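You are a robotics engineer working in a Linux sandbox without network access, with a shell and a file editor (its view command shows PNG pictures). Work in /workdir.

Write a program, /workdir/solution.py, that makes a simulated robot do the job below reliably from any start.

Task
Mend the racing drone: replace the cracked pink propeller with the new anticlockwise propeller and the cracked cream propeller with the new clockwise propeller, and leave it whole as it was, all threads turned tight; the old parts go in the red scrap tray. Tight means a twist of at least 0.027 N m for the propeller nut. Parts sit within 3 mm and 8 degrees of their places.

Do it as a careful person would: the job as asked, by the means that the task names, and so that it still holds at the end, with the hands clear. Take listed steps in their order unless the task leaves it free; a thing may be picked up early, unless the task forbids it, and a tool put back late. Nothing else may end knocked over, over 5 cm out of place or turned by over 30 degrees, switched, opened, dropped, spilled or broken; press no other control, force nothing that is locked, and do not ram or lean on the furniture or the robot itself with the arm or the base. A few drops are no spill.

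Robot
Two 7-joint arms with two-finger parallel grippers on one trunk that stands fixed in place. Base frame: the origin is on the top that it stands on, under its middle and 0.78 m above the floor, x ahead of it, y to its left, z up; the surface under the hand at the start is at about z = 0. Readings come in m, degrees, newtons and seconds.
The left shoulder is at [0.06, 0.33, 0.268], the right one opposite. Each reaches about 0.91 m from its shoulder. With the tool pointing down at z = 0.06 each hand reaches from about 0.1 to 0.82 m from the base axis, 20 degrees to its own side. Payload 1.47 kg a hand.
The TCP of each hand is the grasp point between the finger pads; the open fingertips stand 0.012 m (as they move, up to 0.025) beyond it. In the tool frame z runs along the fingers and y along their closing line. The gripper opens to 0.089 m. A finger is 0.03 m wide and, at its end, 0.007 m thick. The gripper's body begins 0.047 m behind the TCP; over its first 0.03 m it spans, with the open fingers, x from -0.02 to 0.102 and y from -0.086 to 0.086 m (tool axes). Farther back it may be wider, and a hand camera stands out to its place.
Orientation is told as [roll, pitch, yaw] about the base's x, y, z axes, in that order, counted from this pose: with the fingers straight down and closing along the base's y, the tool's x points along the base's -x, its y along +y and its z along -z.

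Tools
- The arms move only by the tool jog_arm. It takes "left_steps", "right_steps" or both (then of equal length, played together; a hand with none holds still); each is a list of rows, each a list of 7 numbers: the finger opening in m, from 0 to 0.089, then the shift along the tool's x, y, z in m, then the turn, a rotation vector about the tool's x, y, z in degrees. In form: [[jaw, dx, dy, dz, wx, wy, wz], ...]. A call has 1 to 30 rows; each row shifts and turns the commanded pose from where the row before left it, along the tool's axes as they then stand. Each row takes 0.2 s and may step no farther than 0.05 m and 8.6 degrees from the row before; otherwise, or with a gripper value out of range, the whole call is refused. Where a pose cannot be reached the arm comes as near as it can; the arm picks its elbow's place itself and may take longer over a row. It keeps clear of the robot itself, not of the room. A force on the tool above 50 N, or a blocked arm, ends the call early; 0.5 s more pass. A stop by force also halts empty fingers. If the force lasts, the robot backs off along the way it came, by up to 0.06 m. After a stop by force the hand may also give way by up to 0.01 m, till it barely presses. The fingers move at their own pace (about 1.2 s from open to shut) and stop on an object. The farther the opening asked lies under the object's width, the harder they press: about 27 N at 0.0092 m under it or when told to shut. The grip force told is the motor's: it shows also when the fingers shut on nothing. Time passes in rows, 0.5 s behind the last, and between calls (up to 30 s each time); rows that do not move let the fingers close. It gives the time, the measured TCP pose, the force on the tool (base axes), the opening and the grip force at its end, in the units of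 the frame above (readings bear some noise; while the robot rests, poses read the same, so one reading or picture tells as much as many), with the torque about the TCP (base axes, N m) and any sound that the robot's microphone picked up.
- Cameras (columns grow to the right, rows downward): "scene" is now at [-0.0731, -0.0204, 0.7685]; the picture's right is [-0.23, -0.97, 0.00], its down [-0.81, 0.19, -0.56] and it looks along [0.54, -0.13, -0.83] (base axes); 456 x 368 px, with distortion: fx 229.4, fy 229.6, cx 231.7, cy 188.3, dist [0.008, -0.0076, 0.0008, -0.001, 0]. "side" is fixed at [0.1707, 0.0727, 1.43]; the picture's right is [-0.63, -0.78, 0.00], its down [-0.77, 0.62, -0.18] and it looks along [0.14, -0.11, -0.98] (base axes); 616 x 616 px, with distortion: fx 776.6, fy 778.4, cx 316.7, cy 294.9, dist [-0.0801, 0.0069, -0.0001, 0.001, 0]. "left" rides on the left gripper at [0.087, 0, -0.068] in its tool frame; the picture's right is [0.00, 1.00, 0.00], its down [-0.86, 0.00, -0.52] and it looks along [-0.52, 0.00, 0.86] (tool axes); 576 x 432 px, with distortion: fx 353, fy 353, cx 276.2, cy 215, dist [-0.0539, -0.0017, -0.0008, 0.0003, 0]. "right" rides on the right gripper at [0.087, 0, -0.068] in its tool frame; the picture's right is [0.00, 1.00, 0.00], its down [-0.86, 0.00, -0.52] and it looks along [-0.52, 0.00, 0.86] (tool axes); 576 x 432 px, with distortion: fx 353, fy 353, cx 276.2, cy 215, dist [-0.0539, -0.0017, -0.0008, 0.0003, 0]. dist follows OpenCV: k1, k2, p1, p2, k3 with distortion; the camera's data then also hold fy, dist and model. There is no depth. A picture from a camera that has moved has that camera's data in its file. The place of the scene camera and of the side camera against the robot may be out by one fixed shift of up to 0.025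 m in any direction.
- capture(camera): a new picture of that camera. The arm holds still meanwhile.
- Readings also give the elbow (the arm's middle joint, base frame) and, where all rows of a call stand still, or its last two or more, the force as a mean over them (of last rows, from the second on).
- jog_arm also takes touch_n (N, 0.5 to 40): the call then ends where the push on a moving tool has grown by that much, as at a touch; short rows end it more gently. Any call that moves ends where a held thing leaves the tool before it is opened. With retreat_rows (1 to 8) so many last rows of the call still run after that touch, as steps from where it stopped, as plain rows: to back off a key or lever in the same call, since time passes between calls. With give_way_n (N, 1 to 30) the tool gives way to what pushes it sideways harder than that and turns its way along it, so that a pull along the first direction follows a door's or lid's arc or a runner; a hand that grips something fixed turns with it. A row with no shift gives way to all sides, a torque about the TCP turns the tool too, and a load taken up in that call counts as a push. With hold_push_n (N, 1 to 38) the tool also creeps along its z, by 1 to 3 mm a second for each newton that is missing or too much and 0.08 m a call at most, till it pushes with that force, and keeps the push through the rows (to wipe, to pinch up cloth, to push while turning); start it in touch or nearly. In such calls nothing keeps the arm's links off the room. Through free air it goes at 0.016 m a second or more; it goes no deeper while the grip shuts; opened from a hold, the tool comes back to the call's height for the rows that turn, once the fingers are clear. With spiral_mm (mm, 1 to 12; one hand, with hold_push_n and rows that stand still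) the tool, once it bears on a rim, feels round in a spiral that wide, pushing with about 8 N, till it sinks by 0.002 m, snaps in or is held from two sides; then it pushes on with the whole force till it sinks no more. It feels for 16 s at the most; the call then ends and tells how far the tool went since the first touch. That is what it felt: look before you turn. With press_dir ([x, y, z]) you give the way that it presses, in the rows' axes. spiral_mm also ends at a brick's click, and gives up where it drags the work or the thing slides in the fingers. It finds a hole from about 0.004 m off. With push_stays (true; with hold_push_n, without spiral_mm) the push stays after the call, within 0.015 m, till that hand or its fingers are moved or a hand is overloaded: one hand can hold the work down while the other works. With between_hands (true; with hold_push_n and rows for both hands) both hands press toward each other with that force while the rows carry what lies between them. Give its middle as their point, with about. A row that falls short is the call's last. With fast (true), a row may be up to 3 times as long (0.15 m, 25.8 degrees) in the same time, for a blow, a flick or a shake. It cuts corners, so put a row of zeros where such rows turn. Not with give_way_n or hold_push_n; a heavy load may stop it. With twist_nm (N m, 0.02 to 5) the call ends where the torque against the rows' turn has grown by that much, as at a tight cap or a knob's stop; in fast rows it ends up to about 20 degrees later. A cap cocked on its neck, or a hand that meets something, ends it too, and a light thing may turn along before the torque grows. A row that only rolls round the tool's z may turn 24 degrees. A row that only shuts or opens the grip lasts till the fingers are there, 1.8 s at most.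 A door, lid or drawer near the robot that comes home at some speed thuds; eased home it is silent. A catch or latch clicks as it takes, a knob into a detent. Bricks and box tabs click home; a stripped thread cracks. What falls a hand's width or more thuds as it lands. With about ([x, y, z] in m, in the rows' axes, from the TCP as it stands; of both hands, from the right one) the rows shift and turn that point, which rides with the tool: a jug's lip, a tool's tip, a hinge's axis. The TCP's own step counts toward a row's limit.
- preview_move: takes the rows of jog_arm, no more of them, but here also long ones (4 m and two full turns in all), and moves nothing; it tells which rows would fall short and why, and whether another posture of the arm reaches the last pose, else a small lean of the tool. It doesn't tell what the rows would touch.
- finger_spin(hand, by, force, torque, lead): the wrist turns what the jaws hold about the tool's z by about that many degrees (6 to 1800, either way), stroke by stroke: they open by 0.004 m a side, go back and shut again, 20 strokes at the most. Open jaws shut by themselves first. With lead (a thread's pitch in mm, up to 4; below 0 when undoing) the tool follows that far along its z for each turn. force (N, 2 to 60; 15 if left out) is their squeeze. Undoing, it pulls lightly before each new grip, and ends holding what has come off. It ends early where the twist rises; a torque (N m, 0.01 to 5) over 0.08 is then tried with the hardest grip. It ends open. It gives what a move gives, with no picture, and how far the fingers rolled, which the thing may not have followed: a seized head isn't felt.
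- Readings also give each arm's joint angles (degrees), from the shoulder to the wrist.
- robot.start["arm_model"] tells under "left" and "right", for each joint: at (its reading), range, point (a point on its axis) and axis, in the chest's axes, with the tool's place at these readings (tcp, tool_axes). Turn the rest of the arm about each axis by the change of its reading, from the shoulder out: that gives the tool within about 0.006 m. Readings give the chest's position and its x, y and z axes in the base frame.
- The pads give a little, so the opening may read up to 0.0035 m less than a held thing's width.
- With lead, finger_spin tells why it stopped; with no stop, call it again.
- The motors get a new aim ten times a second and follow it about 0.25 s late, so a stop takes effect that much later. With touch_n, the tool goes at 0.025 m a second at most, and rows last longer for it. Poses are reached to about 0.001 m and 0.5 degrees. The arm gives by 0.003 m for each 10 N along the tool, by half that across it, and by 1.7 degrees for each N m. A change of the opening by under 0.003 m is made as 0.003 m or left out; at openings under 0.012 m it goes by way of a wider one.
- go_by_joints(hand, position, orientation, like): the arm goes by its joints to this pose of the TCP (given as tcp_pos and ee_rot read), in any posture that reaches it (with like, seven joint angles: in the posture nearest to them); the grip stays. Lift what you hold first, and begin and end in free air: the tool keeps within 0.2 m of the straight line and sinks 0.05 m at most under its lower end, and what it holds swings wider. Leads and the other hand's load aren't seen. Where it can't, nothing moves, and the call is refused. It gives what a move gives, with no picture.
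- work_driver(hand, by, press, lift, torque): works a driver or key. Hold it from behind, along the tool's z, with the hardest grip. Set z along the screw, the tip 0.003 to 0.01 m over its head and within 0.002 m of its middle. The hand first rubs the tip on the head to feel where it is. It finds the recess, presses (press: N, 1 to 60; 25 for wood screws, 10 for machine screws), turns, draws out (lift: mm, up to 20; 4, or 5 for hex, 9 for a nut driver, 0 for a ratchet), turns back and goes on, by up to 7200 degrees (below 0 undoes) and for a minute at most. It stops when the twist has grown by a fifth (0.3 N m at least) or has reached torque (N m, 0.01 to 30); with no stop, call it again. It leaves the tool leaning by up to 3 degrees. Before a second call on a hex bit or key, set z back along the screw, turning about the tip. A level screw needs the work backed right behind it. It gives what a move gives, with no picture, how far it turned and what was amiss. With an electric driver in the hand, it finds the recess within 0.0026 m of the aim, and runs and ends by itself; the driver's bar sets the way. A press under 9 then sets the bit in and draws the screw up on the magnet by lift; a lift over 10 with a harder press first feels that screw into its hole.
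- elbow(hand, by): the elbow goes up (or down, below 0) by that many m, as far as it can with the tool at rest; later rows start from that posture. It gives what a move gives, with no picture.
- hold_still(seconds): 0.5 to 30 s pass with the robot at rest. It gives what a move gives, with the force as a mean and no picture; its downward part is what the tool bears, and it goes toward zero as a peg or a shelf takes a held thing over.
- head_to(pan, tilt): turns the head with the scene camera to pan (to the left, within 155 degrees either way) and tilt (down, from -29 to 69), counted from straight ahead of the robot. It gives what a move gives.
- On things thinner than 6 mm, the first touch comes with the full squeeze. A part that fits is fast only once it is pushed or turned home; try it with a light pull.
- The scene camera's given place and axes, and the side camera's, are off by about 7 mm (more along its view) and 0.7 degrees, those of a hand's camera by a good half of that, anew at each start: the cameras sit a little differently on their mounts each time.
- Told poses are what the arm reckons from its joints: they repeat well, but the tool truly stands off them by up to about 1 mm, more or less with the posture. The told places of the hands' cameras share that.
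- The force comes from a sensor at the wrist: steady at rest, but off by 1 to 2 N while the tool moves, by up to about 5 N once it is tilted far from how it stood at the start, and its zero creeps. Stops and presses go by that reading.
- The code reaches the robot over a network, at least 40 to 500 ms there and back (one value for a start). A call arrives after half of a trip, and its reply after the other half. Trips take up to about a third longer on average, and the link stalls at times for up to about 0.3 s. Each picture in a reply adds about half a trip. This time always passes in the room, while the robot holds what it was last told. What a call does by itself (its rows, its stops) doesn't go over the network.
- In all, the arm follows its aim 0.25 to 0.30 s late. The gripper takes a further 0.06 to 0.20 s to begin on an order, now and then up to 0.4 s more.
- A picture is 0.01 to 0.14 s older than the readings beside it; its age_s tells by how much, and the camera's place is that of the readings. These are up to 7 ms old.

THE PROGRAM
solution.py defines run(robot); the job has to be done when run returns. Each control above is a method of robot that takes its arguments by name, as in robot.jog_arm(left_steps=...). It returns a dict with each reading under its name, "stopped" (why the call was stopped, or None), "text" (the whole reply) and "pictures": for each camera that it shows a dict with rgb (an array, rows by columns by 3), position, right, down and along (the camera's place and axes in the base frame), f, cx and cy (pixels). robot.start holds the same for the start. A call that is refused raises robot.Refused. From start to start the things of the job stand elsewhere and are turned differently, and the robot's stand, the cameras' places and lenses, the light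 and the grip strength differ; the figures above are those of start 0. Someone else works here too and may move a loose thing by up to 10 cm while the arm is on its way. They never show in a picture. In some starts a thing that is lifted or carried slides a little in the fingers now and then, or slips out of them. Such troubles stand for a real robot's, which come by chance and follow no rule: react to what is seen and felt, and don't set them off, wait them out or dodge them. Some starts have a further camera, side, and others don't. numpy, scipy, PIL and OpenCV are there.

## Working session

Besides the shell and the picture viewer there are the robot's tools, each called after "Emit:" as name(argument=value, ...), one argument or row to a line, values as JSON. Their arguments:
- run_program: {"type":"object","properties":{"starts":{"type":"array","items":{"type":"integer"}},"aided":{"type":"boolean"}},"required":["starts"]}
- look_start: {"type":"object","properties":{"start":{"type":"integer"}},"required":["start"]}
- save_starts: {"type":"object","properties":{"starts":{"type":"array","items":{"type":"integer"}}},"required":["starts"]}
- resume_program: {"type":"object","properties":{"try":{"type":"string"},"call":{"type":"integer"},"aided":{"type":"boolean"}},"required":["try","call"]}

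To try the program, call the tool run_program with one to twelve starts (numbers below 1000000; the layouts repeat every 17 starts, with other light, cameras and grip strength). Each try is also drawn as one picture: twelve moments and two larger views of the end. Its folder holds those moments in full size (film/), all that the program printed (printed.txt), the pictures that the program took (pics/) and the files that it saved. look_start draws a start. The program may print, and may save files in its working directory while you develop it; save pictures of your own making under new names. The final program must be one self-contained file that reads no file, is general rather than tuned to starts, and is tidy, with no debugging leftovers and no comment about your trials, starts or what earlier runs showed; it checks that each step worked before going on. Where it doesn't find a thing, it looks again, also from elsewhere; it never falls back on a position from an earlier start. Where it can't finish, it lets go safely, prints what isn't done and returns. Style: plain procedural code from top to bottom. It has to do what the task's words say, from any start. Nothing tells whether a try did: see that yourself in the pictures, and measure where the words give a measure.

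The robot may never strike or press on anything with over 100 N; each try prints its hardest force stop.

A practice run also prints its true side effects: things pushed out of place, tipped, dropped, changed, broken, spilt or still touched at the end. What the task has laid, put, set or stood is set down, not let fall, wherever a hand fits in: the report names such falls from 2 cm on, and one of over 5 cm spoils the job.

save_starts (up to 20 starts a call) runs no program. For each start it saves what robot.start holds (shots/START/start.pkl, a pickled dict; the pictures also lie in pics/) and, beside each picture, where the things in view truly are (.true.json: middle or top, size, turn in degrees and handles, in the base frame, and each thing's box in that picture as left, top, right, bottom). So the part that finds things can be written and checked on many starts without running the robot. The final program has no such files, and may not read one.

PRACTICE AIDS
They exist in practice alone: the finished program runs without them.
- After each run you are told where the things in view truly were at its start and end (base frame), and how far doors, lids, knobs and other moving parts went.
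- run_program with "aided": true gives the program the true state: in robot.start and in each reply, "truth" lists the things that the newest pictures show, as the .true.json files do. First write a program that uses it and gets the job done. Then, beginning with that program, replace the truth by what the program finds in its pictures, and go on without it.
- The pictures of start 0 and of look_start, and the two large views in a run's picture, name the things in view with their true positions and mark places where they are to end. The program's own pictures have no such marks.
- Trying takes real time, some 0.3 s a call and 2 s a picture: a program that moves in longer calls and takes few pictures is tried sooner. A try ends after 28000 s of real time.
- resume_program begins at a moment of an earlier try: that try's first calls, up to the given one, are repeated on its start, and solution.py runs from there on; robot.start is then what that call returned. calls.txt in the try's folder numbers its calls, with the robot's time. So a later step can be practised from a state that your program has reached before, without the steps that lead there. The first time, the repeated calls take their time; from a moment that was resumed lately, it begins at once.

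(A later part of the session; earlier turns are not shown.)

```bash
cd /workdir; grep -h "DROP\|FOUND\|PINCHED\|LAID\|PICKED\|While\|GAVE\|!!" runs/046_*/log.txt | cut -c1-220 | head -150; ls runs | tail -15
```

```text
  PICKED ['[0.483, 0.266, 0.119] y-78.0 t0']
DROP pink 0 [0.0445, 0.2904, 0.1268]
    !! t64 c38 [0.4498, 0.0549, 0.1259] h23 w0.0887 F[0.2, 0.2, 0.0] T0.00 jog_arm  ['heard: thud']
  FOUND ['[0.457, 0.071, 0.006] y-67.0 t11']
While the right hand met something on its way
  FOUND ['[0.452, 0.073, 0.005] y-93.0 t7']
While the loose pink propeller is no longer where it was
  FOUND ['[0.452, 0.073, 0.005] y-93.0 t7']
While the loose pink propeller is no longer where it was
  FOUND ['[0.452, 0.073, 0.005] y-93.0 t7']
While the loose pink propeller is no longer where it was
GAVE UP
  PICKED ['[0.45, 0.146, 0.119] y-69.0 t0']
DROP cream 0 [0.0474, 0.3116, 0.1268]
    !! t143 c89 [0.4525, 0.0762, 0.1264] h59 w0.0887 F[0.2, 0.0, -0.3] T0.00 jog_arm  ['heard: thud']
  FOUND ['[0.447, 0.105, 0.007] y-97.0 t11']
While the right hand met something on its way
  FOUND ['[0.455, 0.112, 0.004] y-85.0 t10']
While the propeller slipped out of the fingers
  FOUND ['[0.434, 0.133, 0.004] y-66.0 t11']
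  PINCHED ['[0.428, 0.123, 0.103] y-26.0 t69']
  LAID ['[0.473, -0.37, 0.008] y-135.0 t3']
  PICKED ['[0.472, -0.371, 0.113] y-132.0 t6']
DROP cream 1 [-0.0631, -0.0563, 0.0678]
  FOUND ['[0.361, -0.278, 0.012] y-176.0 t32']
While the right hand met something on its way
  FOUND ['[0.357, -0.275, 0.013] y-162.0 t33']
While the loose cream propeller is no longer where it was
  FOUND ['[0.357, -0.275, 0.013] y-162.0 t33']
While the fingers do not get hold of the propeller
  FOUND ['[0.358, -0.323, 0.007] y170.0 t1']
  PINCHED ['[0.347, -0.319, 0.092] y-163.0 t72', 'racing drone [0.406, -0.156, 0.047] y-86.0 t0']
  LAID ['[0.47, -0.378, 0.008] y-138.0 t3']
  PICKED ['[0.47, -0.378, 0.111] y-135.0 t1']
  PICKED ['[0.487, 0.168, 0.12] y-80.0 t1']
DROP pink 0 [0.037, 0.2193, 0.1268]
  FOUND ['[0.445, -0.097, 0.016] y-43.0 t22', 'racing drone [0.403, -0.247, 0.047] y-90.0 t0']
While the right hand met something on its way
  FOUND ['[0.445, -0.096, 0.017] y-41.0 t25', '[0.333, -0.146, 0.037] y-90.0 t1', 'racing drone [0.403, -0.247, 0.05] y-90.0 t1']
While the right hand met something on its way
  FOUND ['[0.447, -0.098, 0.008] y-43.0 t3', '[0.332, -0.145, 0.037] y-90.0 t1', 'racing drone [0.403, -0.245, 0.05] y-90.0 t1']
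While the right hand met something on its way
  FOUND ['[0.447, -0.098, 0.007] y-44.0 t0', '[0.332, -0.145, 0.038] y-90.0 t1', 'racing drone [0.403, -0.245, 0.05] y-90.0 t1']
While the fingers have caught something else with the propeller
GAVE UP
  PICKED ['[0.464, -0.147, 0.04] y-101.0 t1', '[0.455, 0.043, 0.119] y-76.0 t2']
DROP cream 0 [0.0014, -0.0198, 0.1268]
  FOUND ['[0.464, -0.147, 0.04] y-101.0 t1', '[0.404, -0.323, 0.011] y-119.0 t28', 'racing drone [0.404, -0.246, 0.05] y-90.0 t1']
  PINCHED ['[0.464, -0.146, 0.04] y-102.0 t1', '[0.399, -0.329, 0.115] y-82.0 t71', 'racing drone [0.401, -0.244, 0.05] y-91.0 t1']
  LAID ['[0.464, -0.146, 0.04] y-102.0 t1', '[0.478, -0.472, 0.008] y-133.0 t3']
  PICKED ['[0.464, -0.146, 0.04] y-102.0 t1', '[0.474, -0.472, 0.112] y-132.0 t3']
DROP cream 1 [0.0554, 0.3437, 0.1268]
  FOUND ['[0.464, -0.146, 0.04] y-102.0 t1', '[0.449, 0.025, 0.004] y-111.0 t0']
While the right hand met something on its way
  FOUND ['[0.464, -0.146, 0.04] y-102.0 t1', '[0.458, 0.027, 0.004] y-87.0 t0']
While the right hand met something on its way
  FOUND ['[0.464, -0.146, 0.04] y-102.0 t1', '[0.443, 0.043, 0.004] y-66.0 t0']
While the right hand met something on its way
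  FOUND ['[0.464, -0.146, 0.04] y-102.0 t1', '[0.442, 0.03, 0.004] y-46.0 t0']
  PINCHED ['[0.464, -0.146, 0.04] y-102.0 t1', '[0.434, 0.02, 0.11] y-7.0 t67']
  LAID ['[0.464, -0.146, 0.04] y-102.0 t1', '[0.476, -0.472, 0.008] y-133.0 t3']
  PICKED ['[0.464, -0.146, 0.04] y-102.0 t1', '[0.474, -0.471, 0.111] y-133.0 t1']
    !! t428 c239 [0.3857, -0.5498, 0.1268] h13 w0.0722 F[-0.3, -0.1, -0.2] T-0.01 jog_arm stopped in row 4 (right hand): the held thing left the tool; the commanded pose is now the []
  PICKED ['[0.411, 0.095, 0.119] y-104.0 t1']
DROP cream 0 [0.0417, 0.2462, 0.1268]
    !! t61 c38 [0.3968, -0.0407, 0.1271] h106 w0.0888 F[0.3, 0.1, 0.1] T0.00 jog_arm  ['heard: thud']
  FOUND ['[0.374, -0.034, 0.007] y-55.0 t0']
While the fingers have caught something else with the propeller
  FOUND ['[0.374, -0.034, 0.007] y-55.0 t0']
While the fingers do not get hold of the propeller
  FOUND ['[0.374, -0.034, 0.007] y-55.0 t0']
While the fingers do not get hold of the propeller
  FOUND ['[0.374, -0.034, 0.007] y-55.0 t0']
While the propeller slipped out of the fingers
GAVE UP
  PICKED ['[0.406, 0.222, 0.119] y-103.0 t0']
DROP pink 0 [0.0219, 0.1159, 0.1268]
  FOUND ['[0.371, -0.152, 0.018] y-119.0 t15', 'racing drone [0.351, -0.196, 0.047] y-89.0 t0']
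    !! t217 c129 [0.435, -0.0631, 0.0479] h70 w0.0113 F[1.2, -0.1, -0.2] T0.05 jog_arm stopped in row 6 (right hand): the force on the tool changed by as much as was asked; the  ['heard: pop']
    !! t218 c130 [0.4337, -0.0628, 0.0413] h70 w0.0115 F[1.5, 0.7, -0.3] T0.05 jog_arm  ['heard: snap']
While the fingers have caught something else with the propeller
  FOUND ['[0.37, -0.152, 0.018] y-120.0 t15', 'racing drone [0.351, -0.196, 0.047] y-90.0 t0']
While the fingers have caught something else with the propeller
  FOUND ['[0.369, -0.154, 0.018] y-121.0 t15', 'racing drone [0.351, -0.197, 0.047] y-90.0 t0']
While the right hand met something on its way
  FOUND ['[0.369, -0.154, 0.018] y-122.0 t15', 'racing drone [0.351, -0.197, 0.047] y-89.0 t0']
While the fingers have caught something else with the propeller
GAVE UP
    !! t38 c25 [0.4634, -0.2162, 0.2988] h15 w0.0300 F[-0.6, 0.9, -1.2] T-0.08 go_by_joints stopped (right hand): the force on the tool passed its limit at 59 N (the readings are fro []
While the right arm met something on its way
    !! t41 c28 [0.4641, -0.2126, 0.2992] h16 w0.0240 F[-0.1, 0.5, -0.2] T-0.05 go_by_joints stopped (right hand): the force on the tool passed its limit at 50 N (the readings are fro []
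While the right arm met something on its way
    !! t44 c31 [0.4658, -0.1984, 0.3006] h17 w0.0240 F[-0.2, 0.4, -0.3] T-0.03 go_by_joints stopped (right hand): the force on the tool passed its limit at 50 N (the readings are fro []
While the right arm met something on its way
    !! t47 c34 [0.4666, -0.1869, 0.3015] h19 w0.0240 F[-0.2, 0.7, -0.6] T-0.08 go_by_joints stopped (right hand): the force on the tool passed its limit at 50 N (the readings are fro []
While the right arm met something on its way
    !! t50 c37 [0.4676, -0.1791, 0.3019] h19 w0.0240 F[0.0, 0.5, -0.3] T-0.05 go_by_joints stopped (right hand): the force on the tool passed its limit at 50 N (the readings are fro []
While the right arm met something on its way
GAVE UP
    !! t53 c40 [0.4682, -0.1655, 0.302] h21 w0.0240 F[-0.1, 0.1, -0.3] T-0.05 go_by_joints stopped (right hand): the force on the tool passed its limit at 50 N (the readings are fro []
While the right arm met something on its way
    !! t56 c43 [0.4691, -0.1565, 0.3019] h22 w0.0240 F[-0.3, 0.8, -0.2] T-0.09 go_by_joints stopped (right hand): the force on the tool passed its limit at 50 N (the readings are fro []
While the right arm met something on its way
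    !! t58 c46 [0.4698, -0.15, 0.3025] h23 w0.0240 F[-0.6, 0.5, -0.1] T-0.07 go_by_joints stopped (right hand): the force on the tool passed its limit at 50 N (the readings are fro []
While the right arm met something on its way
    !! t62 c49 [0.4702, -0.1191, 0.3026] h26 w0.0240 F[-0.4, 0.6, -0.4] T-0.08 go_by_joints stopped (right hand): the force on the tool passed its limit at 60 N (the readings are fro []
While the right arm met something on its way
  PICKED ['[0.409, 0.265, 0.121] y-87.0 t0']
DROP pink 0 [0.0556, 0.3629, 0.1268]
    !! t88 c65 [0.411, 0.1257, 0.126] h78 w0.0888 F[-0.2, 0.1, 0.1] T0.00 jog_arm  ['heard: thud']
  FOUND ['[0.388, 0.124, 0.015] y-105.0 t21']
While the fingers do not get hold of the propeller
  FOUND ['[0.388, 0.124, 0.015] y-105.0 t21']
While the right hand met something on its way
  FOUND ['[0.386, 0.114, 0.016] y-118.0 t23']
    !! t163 c109 [0.4217, 0.1115, 0.0536] h-18 w0.0000 F[-0.3, -0.4, 1.2] T0.01 jog_arm stopped in row 1 (right hand): the held thing left the tool; the commanded pose is now the []
While the fingers do not get hold of the propeller
  FOUND ['[0.376, 0.11, 0.013] y-114.0 t18']
While the fingers do not get hold of the propeller
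GAVE UP
  PICKED ['[0.45, 0.16, 0.12] y-64.0 t0']
DROP cream 0 [0.0646, 0.4113, 0.1268]
  FOUND ['[0.471, 0.197, 0.005] y-125.0 t4']
While the fingers do not get hold of the propeller
  FOUND ['[0.471, 0.197, 0.005] y-125.0 t4']
While the fingers do not get hold of the propeller
  FOUND ['[0.471, 0.197, 0.005] y-125.0 t4']
While the fingers do not get hold of the propeller
  FOUND ['[0.471, 0.197, 0.005] y-125.0 t4']
While the fingers do not get hold of the propeller
GAVE UP
  PICKED ['[0.477, 0.282, 0.121] y-54.0 t0']
DROP pink 0 [0.0593, 0.3752, 0.1268]
    !! t180 c114 [0.465, 0.1396, 0.1275] h20 w0.0887 F[0.1, 0.2, 0.0] T0.00 jog_arm  ['heard: thud']
  FOUND ['[0.474, 0.155, 0.007] y-64.0 t8']
While the propeller slipped out of the fingers
  FOUND ['[0.464, 0.159, 0.007] y-87.0 t7']
While the loose pink propeller is no longer where it was
  FOUND ['[0.464, 0.159, 0.007] y-87.0 t7']
While the loose pink propeller is no longer where it was
  FOUND ['[0.464, 0.159, 0.007] y-87.0 t7']
While the loose pink propeller is no longer where it was
GAVE UP
While the cream propeller is no longer where it was
  PICKED ['[0.458, 0.093, 0.119] y-101.0 t1']
DROP cream 0 [0.0348, 0.2035, 0.1268]
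  FOUND ['[0.422, -0.06, 0.014] y-95.0 t18', 'racing drone [0.403, -0.197, 0.047] y-90.0 t0']
While the fingers have caught something else with the propeller
  FOUND ['[0.421, -0.061, 0.013] y-96.0 t15', 'racing drone [0.401, -0.196, 0.047] y-89.0 t0']
While the right hand met something on its way
041_start16
042_start16
043_start132
044_start132
045_start9
046_start119
046_start120
046_start121
046_start122
046_start123
046_start124
046_start126
046_start127
046_start132
046_start134
```

```bash
cd /workdir; cat dev/r/a_head.py dev/r/b_motion.py
```

```text
"""Replaces the two cracked propellers of the racing drone.

The right hand does the work and its camera does the looking. While a nut is turned, the shut
fingers of the left hand stand between two blades as a post, so that the motor cannot spin.
Lengths are in metres, angles in degrees, places in the base frame.
"""
import cv2
import numpy as np
from scipy.optimize import least_squares
from scipy.spatial.transform import Rotation

# The robot.
SHOULDER = {'left': np.array([0.06, 0.33, 0.268]), 'right': np.array([0.06, -0.33, 0.268])}
UPRIGHT = np.diag([-1.0, 1.0, -1.0])        # the tool's axes at orientation [0, 0, 0]
LENS = np.array([0.087, 0.0, -0.068])       # the hand camera, in the tool's axes
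TIPS = 0.0241                               # the shut fingertips beyond the TCP

# Finger openings.
OPEN, PROP_SHUT, NUT_OPEN, NUT_SHUT = 0.089, 0.072, 0.016, 0.004

# Heights over the bench: the mat, a motor's spoked top, its shaft's end, the tray's rim, and the
# middle of a propeller that lies flat, hangs on its stand or sits on a motor.
MAT, WHEEL, SHAFT, RIM = 0.003, 0.0283, 0.0468, 0.025
FLAT, PEG, SEAT = 0.007, 0.024, 0.035

# The parts' shapes.
WHEELBASE, TRACK = 0.134, 0.178             # from motor to motor, along and across the drone
TRAY_SIDE = 0.16
BLADES = {'pink': (0, 117, 231), 'cream': (0, 120, 240)}
HUB_R, HUB_H = (0.003, 0.006), 0.0055       # radii of bore and rim, and the height that shows
NUT_PARTS = (((0.0053, -0.0032), (0.0053, -0.0026)),                    # flange and body, as
             ((0.0045, -0.0026), (0.0045, 0.0009), (0.0034, 0.0035)))   # radius over height
PITCH = 0.0008

# Room round each motor, counted from the drone's nose-to-tail line: where the post stands, how
# the left hand points (heading, tilt, roll), its posture and where it comes from, and where a
# blade has to point for the propeller to clear the battery straps as it goes on or off.
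ROOM = {
    'pink': dict(post=42, hand=(-115, 57, -72), like=[31, 50, 0, 80, 66, 66, -52],
                 wait=(0.0, 0.16, 0.10), blade=36),
    'cream': dict(post=147, hand=(-55, 55, -73), like=[78, 45, 2, 125, 30, -45, 65],
                  wait=(0.0, 0.10, 0.13), blade=245),
}

now = {}    # the robot, its last reply and what is known of the bench


class Setback(Exception):
    """A step has not worked; it may be begun again."""


# ---------------------------------------------------------------- geometry

def unit(angle):
    return np.array([np.cos(np.radians(angle)), np.sin(np.radians(angle)), 0.0])


def up(height):
    return np.array([0.0, 0.0, height])


def at(point, height):
    return np.array([point[0], point[1], height])


def direction(vector):
    return float(np.degrees(np.arctan2(vector[1], vector[0])))


def wrap(angle, period=360.0):
    return (angle + period / 2) % period - period / 2


def gap(a, b):
    return float(np.hypot(a[0] - b[0], a[1] - b[1]))


def bearing(point, hand='right'):
    return direction(point - SHOULDER[hand])


def facing(heading, tilt=0.0, roll=0.0):
    """Tool axes: the camera lies toward heading, and the fingers lean that way by tilt."""
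    return Rotation.from_euler('ZYZ', [heading + 180, tilt, -roll], degrees=True).as_matrix() @ UPRIGHT


def heading_of(axes):
    return direction(axes[:, 1]) + 90


def crossing(eye, point, other_eye, other_point):
    """Where the lines of sight from two eyes to two points come nearest."""
    sights = np.column_stack([point - eye, other_eye - other_point])
    lengths = np.linalg.lstsq(sights, other_eye - eye, rcond=None)[0]
    return (eye + other_eye + sights @ (lengths * (1, -1))) / 2


# ---------------------------------------------------------------- moves

def order(control, **arguments):
    now['reply'] = getattr(now['robot'], control)(**arguments)
    now['snapped'] = now['snapped'] or 'heard: snap' in now['reply']['text']
    return now['reply']['stopped']


def reading(name, hand='right'):
    return np.array(now['reply'][hand + '_' + name])


def pose(hand='right'):
    axes = Rotation.from_euler('xyz', reading('ee_rot', hand), degrees=True).as_matrix() @ UPRIGHT
    return reading('tcp_pos', hand), axes


def here():
    return pose()[0]


def aim(hand='right'):
    """The commanded pose, drawn toward the measured one so that no offset builds up."""
    (point, axes), (seen, seen_axes) = now[hand + ' aim'], pose(hand)
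    turn = Rotation.from_matrix(axes.T @ seen_axes).as_rotvec()
    return point + 0.4 * (seen - point), axes @ Rotation.from_rotvec(0.4 * turn).as_matrix()


def row(jaw, shift=(0, 0, 0), turn=(0, 0, 0)):
    return [jaw, *shift, *turn]


def jog(rows, hand='right', **options):
    """Plays the rows and follows the commanded pose; tells whether something stopped them."""
    point, axes = aim(hand)
    for first in range(0, len(rows), 30):
        part = np.array(rows[first:first + 30], float)
        now[hand + ' jaw'] = part[-1, 0]
        stopped = order('jog_arm', **{hand + '_steps': part.tolist()}, **options)
        for step in part:
            point, axes = point + axes @ step[1:4], axes @ Rotation.from_rotvec(step[4:], degrees=True).as_matrix()
        astray = stopped or 'hold_push_n' in options or np.linalg.norm(point - pose(hand)[0]) > 0.008
        now[hand + ' aim'] = pose(hand) if astray else (point, axes)
        if stopped:
            return True
    return False


def grip(jaw):
    jog([row(jaw)])
    return float(reading('width'))


def glide(point, axes=None, hand='right', step=0.04, jaw=None, **options):
    """Moves the TCP along a straight line; tells whether something stopped it."""
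    origin, start = aim(hand)
    turn = Rotation.from_matrix(start.T @ (start if axes is None else axes)).as_rotvec(degrees=True)
    count = int(np.ceil(max(np.linalg.norm(point - origin) / step, np.linalg.norm(turn) / 8, 1)))
    rows = []
    for k in range(count):
        frame = start @ Rotation.from_rotvec(turn * k / count, degrees=True).as_matrix()
        rows.append(row(now[hand + ' jaw'] if jaw is None else jaw, frame.T @ (point - origin) / count, turn / count))
    return jog(rows, hand, **options)


def check_load():
    """Notes where the right hand has lost what it carried."""
    if now['load'] and (reading('width') < now['right jaw'] + 0.002
                        or 'left the tool' in (now['reply']['stopped'] or '')):
        load, now['load'] = now['load'], None
        now['loose ' + load] = at(here(), 0.0)
        raise Setback('the %s slipped out of the fingers' % load)


def touch(point, axes=None, force=1.5, step=0.001):
    """Moves the right hand gently, up to a touch; tells whether there was one."""
    stopped = glide(point, axes, step=step, touch_n=force)
    check_load()
    return stopped


def move(point, axes=None, **options):
    """Moves the right hand through free air, and turns it the way round that its wrist allows."""
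    if axes is not None:
        first, last = wrap(heading_of(pose()[1]) - bearing(here())), wrap(heading_of(axes) - bearing(point))
        if abs(last - first) > 150:
            half = (here() + point) / 2
            move(half, facing(bearing(half) + (first + last) / 2), **options)
    stopped = glide(point, axes, **options)
    check_load()
    if stopped:
        raise Setback('the right hand met something on its way')


def go_by_joints(hand, point, axes, like=None):
    """Goes into a posture, by default with the elbow straight up; tells whether there was a way."""
    if like is None:
        side = 1 if hand == 'right' else -1
        wrist = bearing(point - 0.24 * axes[:, 2], hand)
        like = [side * wrist, 15, 0, 110, 0, 70, -side * wrap(heading_of(axes) - wrist)]
    turn = Rotation.from_matrix(axes @ UPRIGHT).as_euler('xyz', degrees=True)
    try:
        stopped = order('go_by_joints', hand=hand, position=[float(v) for v in point],
                        orientation=turn.tolist(), like=[float(v) for v in like])
    except now['robot'].Refused:
        return False
    now[hand + ' aim'] = pose(hand) if stopped else (point, axes)
    if stopped:
        raise Setback('the %s arm met something on its way' % hand)
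    return True


def swing(point, axes):
    if not go_by_joints('right', point, axes):
        move(point, axes)


def push_felt():
    """The upward force on the right tool, at rest."""
    order('hold_still', seconds=0.5)
    return float(reading('ft_force')[2])


def feel_round(radius):
    """Presses lightly on what is held and spirals outward, so that it finds the shaft."""
    axes = pose()[1]
    path = [radius * min(1, 0.35 + s) * (s > 0) * unit(720 * s) for s in np.linspace(0, 1, 31)]
    jog([row(now['right jaw'], axes.T @ shift) for shift in np.diff(path, axis=0)],
        hold_push_n=2, press_dir=(axes.T @ up(-1)).tolist())
    check_load()
```

```bash
cd /workdir; cat dev/r/c_see.py
```

```text
# ---------------------------------------------------------------- pictures

def placed(picture, offset):
    """The picture with its camera shifted and turned by offset (m and radians, camera axes)."""
    axes = np.column_stack([picture['right'], picture['down'], picture['along']])
    return dict(picture, eye=picture['position'] + axes @ offset[:3],
                axes=axes @ Rotation.from_rotvec(offset[3:]).as_matrix())


def pixels(picture, points):
    seen = (np.asarray(points) - picture['eye']) @ picture['axes']
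    depth = np.maximum(seen[..., 2], 1e-3)
    x, y = seen[..., 0] / depth, seen[..., 1] / depth
    k1, k2, p1, p2, k3 = picture['dist']
    r = np.minimum(x * x + y * y, 2.5)
    bend = 1 + r * (k1 + r * (k2 + r * k3))
    u = x * bend + 2 * p1 * x * y + p2 * (r + 2 * x * x)
    v = y * bend + 2 * p2 * x * y + p1 * (r + 2 * y * y)
    return np.stack([picture['f'] * u + picture['cx'], picture['fy'] * v + picture['cy']], -1)


def colours(picture, points):
    """The picture's colours at a grid of points; black outside the picture."""
    where = pixels(picture, points).astype(np.float32)
    return cv2.remap(picture['rgb'], where[..., 0], where[..., 1], cv2.INTER_LINEAR).astype(np.float32)


def square(half, pitch):
    """A level grid of points round the origin, indexed by x and y."""
    line = np.arange(-round(half / pitch), round(half / pitch) + 1) * pitch
    return np.stack(np.meshgrid(line, line, [0.0], indexing='ij'), -1)[:, :, 0]


def blur(image, sigma):
    return cv2.GaussianBlur(image, (0, 0), sigma)


def summit(score, points):
    """The point of the highest score, refined between the grid's points."""
    i, j = np.unravel_index(np.argmax(score[1:-1, 1:-1]), np.subtract(score.shape, 2))
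    point = points[i + 1, j + 1].copy()
    for (a, b, c), step in ((score[i:i + 3, j + 1], points[1, 0]), (score[i + 1, j:j + 3], points[0, 1])):
        point += (step - points[0, 0]) * np.clip((a - c) / min(2 * (a - 2 * b + c), -1e-9), -1, 1)
    return point


def find_wheel(picture, guess, reach):
    """The middle of a motor's twelve-spoked top, and how well it matches."""
    pitch, size = 0.0003, 50
    points = at(guess, WHEEL) + square(reach + size * pitch, pitch)
    grey = np.log(blur(colours(picture, points).min(-1), 0.8) + 12)
    grey -= blur(grey, 4)
    grey /= np.sqrt(blur(grey ** 2, 8) + 0.01)
    x, y, _ = np.moveaxis(square(size * pitch, pitch), -1, 0)
    radius, angle = np.hypot(x, y), np.degrees(np.arctan2(y, x))
    best = -1
    for turn in range(0, 30, 3):
        spokes = np.abs(radius * np.radians(wrap(angle - turn, 30))) < 0.0007
        shape = blur(((spokes | (radius > 0.0122)) & (radius < 0.0134)).astype(np.float32), 1.2)
        shape = (shape - blur(shape, 4)) * (radius > 0.007)
        best = np.maximum(best, cv2.matchTemplate(grey, shape.astype(np.float32), cv2.TM_CCORR_NORMED))
    return summit(best, points[size:-size, size:-size]), float(best.max())


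def shifted(image, shift):
    """The image read at a place that lies off by shift (in grid steps along x and y)."""
    matrix = np.float32([[1, 0, -shift[1]], [0, 1, -shift[0]]])
    return cv2.warpAffine(image, matrix, image.shape[1::-1], borderMode=cv2.BORDER_REPLICATE)


def tint(image, kind):
    """Cues in which a blade outdoes its surroundings, and where its colour is likely."""
    red, green, blue = np.moveaxis(np.log(image + 15), -1, 0)
    if kind == 'pink':
        pink = np.clip(np.minimum(red - green, 2.5 * (blue - green) + 0.1), 0, 0.3)
        return np.dstack([pink / 0.12, np.clip(blue - green, -0.1, 0.2) / 0.1]), np.clip((red - green) / 0.1, 0, 1)
    yellow = np.minimum(red, green) - blue
    likely = np.minimum(np.minimum(yellow + 0.35, 0.7 - yellow), np.minimum(0.35 - red + green, green - 4.0))
    return np.dstack([yellow / 0.07, red / 0.3, green / 0.4]), np.clip(likely / 0.15, 0, 1)


def find_stars(picture, kind, guess, reach, least=0.5, ruled_out=()):
    """Middle, blade direction and score of each three-bladed star at the height of guess, best first."""
    pitch = 0.001 if reach < 0.04 else 0.002
    size = round(0.07 / pitch)
    points = guess + square(reach + 0.071, pitch)
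    cues, likely = (blur(layer, 0.0018 / pitch) for layer in tint(blur(colours(picture, points), 0.6), kind))
    maps = []
    for angle in range(0, 360, 3):
        aside = 0.010 * unit(angle + 90) / pitch
        ridge = (cues - np.maximum(shifted(cues, aside), shifted(cues, -aside))).max(-1)
        ridge = np.tanh(np.minimum(ridge, ridge * likely))
        maps.append(sum(shifted(ridge, r * unit(angle) / pitch)[size:-size, size:-size]
                        for r in np.linspace(0.014, 0.062, 9)) / 9)
    blades = np.array([np.roll(maps, -(angle // 3), 0) for angle in BLADES[kind]])
    score = 0.8 * blades.mean(0) + 0.2 * blades.min(0)
    points, stars = points[size:-size, size:-size], []
    for place in ruled_out:
        score[:, np.linalg.norm((points - place)[..., :2], axis=-1) < 0.025] = 0
    while score.max() > least:
        best = int(np.argmax(score.max((1, 2))))
        a, b, c = (score[(best + k) % 120].max() for k in (-1, 0, 1))
        blade = 3 * best + 3 * (a - c) / min(2 * (a - 2 * b + c), -1e-9) + np.mean(BLADES[kind]) - 122.5
        stars.append((summit(score[best], points), float(blade), float(b)))
        score[:, np.linalg.norm(points - stars[-1][0], axis=-1) < 0.08] = 0
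    return stars


def cracks(picture, hub, blade):
    """How strongly dark lines cross a propeller's blades."""
    depths = []
    for angle in (blade, blade + 120, blade + 240):
        strip = (hub + np.linspace(0.02, 0.058, 77)[:, None, None] * unit(angle + 2.5)
                 + np.linspace(-0.003, 0.003, 7)[:, None] * unit(angle + 90))
        light = np.log(colours(picture, strip).sum(-1) + 45)
        depths.append(np.mean(cv2.morphologyEx(light, cv2.MORPH_BLACKHAT, np.ones((11, 1))) ** 2) ** 0.5)
    return float(np.median(depths))


def find_patch(picture, colour, guess, reach):
    """Middle, turn and sides of the outline of the largest blue or red thing at the height of guess."""
    pitch = 0.002
    points = guess + square(reach, pitch)
    red, green, blue = np.moveaxis(blur(colours(picture, points), 1) + 5, -1, 0)
    if colour == 'blue':
        mask = (blue > 1.7 * red) & (green > 1.3 * red) & (blue > 70)
    else:
        mask = (red > 1.6 * green) & (red > 1.6 * blue) & (green < 1.4 * blue) & (red > 40)
    mask = cv2.morphologyEx(mask.astype(np.uint8), cv2.MORPH_CLOSE, np.ones((5, 5)))
    mask = cv2.morphologyEx(mask, cv2.MORPH_OPEN, np.ones((5, 5)))
    mask = cv2.morphologyEx(mask, cv2.MORPH_CLOSE, np.ones((15, 15)))
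    outlines = cv2.findContours(mask, cv2.RETR_EXTERNAL, cv2.CHAIN_APPROX_NONE)[0]
    if not outlines:
        return guess, 0.0, np.zeros(2)
    (j, i), sides, turn = cv2.minAreaRect(max(outlines, key=cv2.contourArea))
    return points[0, 0] + pitch * np.array([i, j, 0]), -turn, pitch * np.sort(sides)


def find_hub(picture, guess, reach):
    """The middle of a hub's top, by its bore, its rim and its foot, and how well they match."""
    pitch, size = 0.0002, 70
    points = guess + square(reach + size * pitch, pitch)
    along_x, along_y = np.gradient(blur(np.log(colours(picture, points) + 15), 1.5), axis=(0, 1))
    strength = ((along_x ** 2 + along_y ** 2).sum(-1, keepdims=True) + 0.0004) ** 0.8
    edges = np.dstack([(along_x ** 2 - along_y ** 2).sum(-1), 2 * (along_x * along_y).sum(-1)]) / strength
    view = picture['eye'] - guess
    foot = at(view, 0.0) * HUB_H / view[2]
    shape = 0
    for middle, radius in ((0 * foot, HUB_R[0]), (0 * foot, HUB_R[1]), (foot, HUB_R[1])):
        spoke = square(size * pitch, pitch) - middle
        ring = np.exp(-((np.linalg.norm(spoke, axis=-1) - radius) / 0.0003) ** 2) * (spoke @ middle >= 0)
        angle = 2 * np.arctan2(spoke[..., 1], spoke[..., 0])
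        shape = shape + np.dstack([ring * np.cos(angle), ring * np.sin(angle)])
    score = cv2.matchTemplate(edges.astype(np.float32), shape.astype(np.float32), cv2.TM_CCORR) / 900
    return summit(score, points[size:-size, size:-size]), float(score.max())


def nut_shape(view, axis, pitch, size):
    """The outline that a nut with this axis has on the level of its middle, seen along view."""
    across = np.cross(axis, unit(direction(axis) + 90))
    angle = np.linspace(0, 2 * np.pi, 24)[:, None]
    ring = np.cos(angle) * across + np.sin(angle) * np.cross(axis, across)
    shape = np.zeros((2 * size + 1, 2 * size + 1), np.uint8)
    for part in NUT_PARTS:
        points = np.vstack([radius * ring + height * axis for radius, height in part])
        flat = (points - points[:, 2:] * view / view[2])[:, 1::-1] / pitch + size
        cv2.fillConvexPoly(shape, cv2.convexHull(np.int32(16 * flat)), 255, cv2.LINE_AA, 4)
    return shape.astype(np.float32) / 255


def find_nut(pictures, guess, reach, ruled_out=()):
    """Middle, axis (toward its top) and score of a nut on the blue mat, by its outline in all pictures."""
    pitch, band, turns = (0.0003, 15, 36) if reach < 0.03 else (0.0008, 11, 4)
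    size, guess = round(0.015 / pitch), at(guess, FLAT)
    points = guess + square(reach + size * pitch, pitch)
    masks = []
    for picture in pictures:
        red, green, blue = np.moveaxis(colours(picture, points), -1, 0)
        masks.append(np.clip(2.6 - 5 * blur(blue - red, 0.7) / max(np.percentile(blue - red, 70), 20), 0, 1))
    points, best = points[size:-size, size:-size], (guess, up(1), -1.0)
    for axis in [up(1), up(-1)] + [unit(360 * k / turns) for k in range(turns)]:
        score = -sum(np.linalg.norm(points - place, axis=-1) < 0.012 for place in ruled_out)
        for picture, mask in zip(pictures, masks):
            shape = nut_shape(picture['eye'] - guess, axis, pitch, size)
            kernel = (2 * shape - cv2.dilate(shape, np.ones((band, band)))) / shape.sum()
            score = score + cv2.matchTemplate(mask, kernel, cv2.TM_CCORR) / len(pictures)
        if score.max() > best[2]:
            best = (summit(score, points), axis, float(score.max()))
    return best
```

```bash
cd /workdir; cat dev/r/d_find.py
```

```text
# ---------------------------------------------------------------- finding things

def look(camera='right'):
    picture = now['robot'].capture(camera=camera)['pictures'][camera]
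    return placed(picture, now['mount'] if camera == 'right' else np.zeros(6))


def level(above):
    """A height counted from the end of the motors' shafts."""
    return now['shaft'] + above


def along_drone(aft, across, height=0.0):
    return aft * unit(now['aft']) + across * unit(now['aft'] + 90) + up(height)


def beside_drone(aft, across):
    """A place counted from midway between the two motors; across is positive toward the far side."""
    return (now['pink'] + now['cream']) / 2 + along_drone(aft, across)


def parking():
    """The free place on the mat where a nut waits."""
    return beside_drone(0.004, -0.065)


def off_shelf(point):
    """The nearest place where the raised arm stays in front of the shelf."""
    return np.array([min(point[0], now['pink'][0]), point[1], point[2]])


def withdraw():
    """Rises over the drone."""
    if here()[2] < level(0.07):
        move(at(here(), max(here()[2], level(0.045))), step=0.02)
        move(at(off_shelf(here()), level(0.08)), step=0.02)


def overhead(point, height):
    """A picture from straight above the point."""
    withdraw()
    axes = facing(bearing(point), 31)
    swing(at(point, height) - axes @ LENS, axes)
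    return look()


def find_mat():
    for pan in (None, -15, 15, -40):
        if pan is not None:
            order('head_to', pan=pan, tilt=56)
        middle, _, sides = find_patch(look('scene'), 'blue', np.array([0.4, -0.1, MAT]), 0.55)
        if sides[0] > 0.2:
            return middle
    raise Setback('the repair mat is not to be seen')


def find_drone(around, cracked=False):
    """Finds the motors on the drone's left by the propellers: pink at the tail, cream at the nose."""
    for shift in ((-0.04, 0.02, 0), (-0.06, -0.06, 0), (-0.06, 0.10, 0), (-0.12, 0.02, 0), (0.02, 0.02, 0)):
        picture = overhead(around + shift, 0.34)
        stars = {kind: find_stars(picture, kind, at(around + shift, SEAT), 0.22) for kind in ROOM}
        for pair in ((pink, cream) for pink in stars['pink'] for cream in stars['cream']):
            (pink, _, _), (cream, _, _) = pair
            if abs(gap(pink, cream) - WHEELBASE) > 0.012:
                continue
            across = TRACK * unit(direction(pink - cream) + 90)
            for side in (1, -1):
                if not any(gap(hub + side * across, star[0]) < 0.015
                           for kind, hub in (('pink', pink), ('cream', cream)) for star in stars[kind]):
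                    continue
                if not cracked or side == 1 and all(cracks(picture, *star[:2]) > 0.032 for star in pair):
                    now['pink'], now['cream'] = (at(hub - (side < 0) * across, 0.0) for hub in (pink, cream))
                    now['aft'] = direction(pink - cream)
                    return
    raise Setback('the drone is not to be seen with its cracked propellers toward the right arm')


def calibrate():
    """Finds how the hand camera really sits, from one motor seen from all round."""
    grip(0.03)
    pictures = []
    for turn, shaft in ((135, (0.02, 0, 0.17)), (135, (0, 0, 0.05)), (45, (0, 0, 0.05)), (-45, (0, 0, 0.05)),
                        (-135, (0, 0, 0.05)), (-90, (0.05, 0.06, 0.08)), (-90, (0.05, -0.06, 0.08)),
                        (-90, (0.07, 0, 0.15))):
        axes = facing(bearing(now['cream']) + turn)
        swing(at(now['cream'], SHAFT) - axes @ shaft, axes)
        pictures.append(look())
        if find_wheel(pictures[-1], now['cream'], 0.025)[1] < 0.24:
            raise Setback('the motor is no longer where it was')

    def misses(unknown):
        motor = at(unknown[6:], WHEEL)
        views = [placed(picture, unknown[:6]) for picture in pictures]
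        errors = [(pixels(view, motor) - spot) * np.linalg.norm(motor - view['eye']) / view['f']
                  for view, spot in zip(views, spots)]
        return np.r_[np.ravel(errors) / 0.0004, unknown[:3] / 0.005, unknown[3:6] / 0.008]

    unknown = np.r_[np.zeros(6), now['cream'][:2]]
    for reach in (0.018, 0.003):
        views = [placed(picture, unknown[:6]) for picture in pictures]
        spots = [pixels(view, find_wheel(view, unknown[6:], reach)[0]) for view in views]
        unknown = least_squares(misses, unknown, loss='soft_l1', x_scale=0.001).x
    if np.sum(np.abs(misses(unknown)[:-6]) > 3) > 2:
        raise Setback('the views of the motor do not agree')
    now['mount'], now['cream'] = unknown[:6], at(unknown[6:], 0.0)


def see_motor(kind, picture, reach=0.015, least=0.26):
    """Updates the motor's place; tells whether it is in the picture."""
    place, score = find_wheel(picture, now[kind], reach)
    if score > least:
        now[kind] = at(place, 0.0)
    return score > least


def see_blade(kind, picture):
    """Where a blade on the motor points; None if it carries no propeller."""
    stars = find_stars(picture, kind, at(now[kind], SEAT), 0.008)
    return stars[0][1] if stars else None


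def work_heading(kind):
    """The middle of the wrist's strokes, in which the hand camera keeps off the drone."""
    return bearing(now[kind]) - 95


def visit(kind):
    """Hovers over the motor, updates its place and tells where a blade points."""
    for turn in (0, 30, -30, 0):
        axes, expected = facing(work_heading(kind) + turn), now[kind]
        if gap(here(), expected) > 0.02:
            withdraw()
            swing(at(expected, level(0.08)), axes)
            glide(at(expected, level(0.043)), axes, jaw=0.03, step=0.005, touch_n=3)
        else:
            move(at(expected, level(0.043)), axes, jaw=0.03, step=0.01)
        picture = look()
        if not see_motor(kind, picture):
            find_drone(beside_drone(0.03, TRACK / 2))
        elif gap(now[kind], expected) < 0.01:
            return see_blade(kind, picture)
    raise Setback('the %s motor is not to be seen' % kind)


def find_tray():
    for place in ((0.0, -0.22), (0.04, -0.36), (-0.06, -0.10), (0.0, 0.42)):
        guess = at(beside_drone(*place), RIM)
        middle, _, sides = find_patch(overhead(guess, 0.34), 'red', guess, 0.3)
        if sides[0] > 0.07:
            now['tray'] = middle
            return
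    raise Setback('the red scrap tray is not to be seen')


def in_tray(point):
    return gap(point, now['tray']) < 0.055


def loose_stars(picture, kind, around, reach):
    """The propellers of this colour, but for the sound one on the drone's far side."""
    mounted = now['cream' if kind == 'pink' else 'pink'] + along_drone(0, TRACK)
    return find_stars(picture, kind, at(around, PEG), reach, ruled_out=[mounted] + now.get('TESTOUT', []))


def find_loose(kind, places, wanted):
    """A loose propeller at a wanted place: its middle, a blade and the eye that saw it."""
    for place in places:
        picture = overhead(off_shelf(place), 0.36)
        for hub, blade, _ in loose_stars(picture, kind, picture['eye'], 0.22):
            if wanted(hub):
                return hub, blade, picture['eye']
    raise Setback('the loose %s propeller is not to be seen' % kind)


def round_about(place):
    return [place + along_drone(*shift) for shift in ((0, 0), (-0.04, 0.10), (-0.04, -0.10), (0.04, 0.20), (0, -0.20))]


def see_nut():
    """Middle and axis of the loose nut; searches the mat if it is not where it was left."""
    guess, ruled_out = now['loose nut'], []
    for shift in ((0, 0), (0.04, -0.04), (-0.04, 0.03), (0.04, 0.05), (-0.03, -0.05), (0, 0.10), (0, 0)):
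        withdraw()
        swing(at(guess, level(0.08)), facing(bearing(guess) + 45))
        pictures = []
        for turn in (45, -45, -135):
            axes = facing(bearing(guess) + turn)
            if glide(at(guess, level(0.03)) - 0.01 * axes[:, 0], axes, jaw=0.03, step=0.005, touch_n=4):
                break
            pictures.append(look())
        else:
            middle, axis, score = find_nut(pictures, guess, 0.012)
            if score > 0.6:
                now['loose nut'] = at(middle, 0.0)
                return middle, axis
        place = now['loose nut'] + along_drone(*shift)
        guess = find_nut([overhead(place, 0.24)], place, 0.15, ruled_out)[0]
        ruled_out.append(guess)
    raise Setback('the nut is not to be seen')
```

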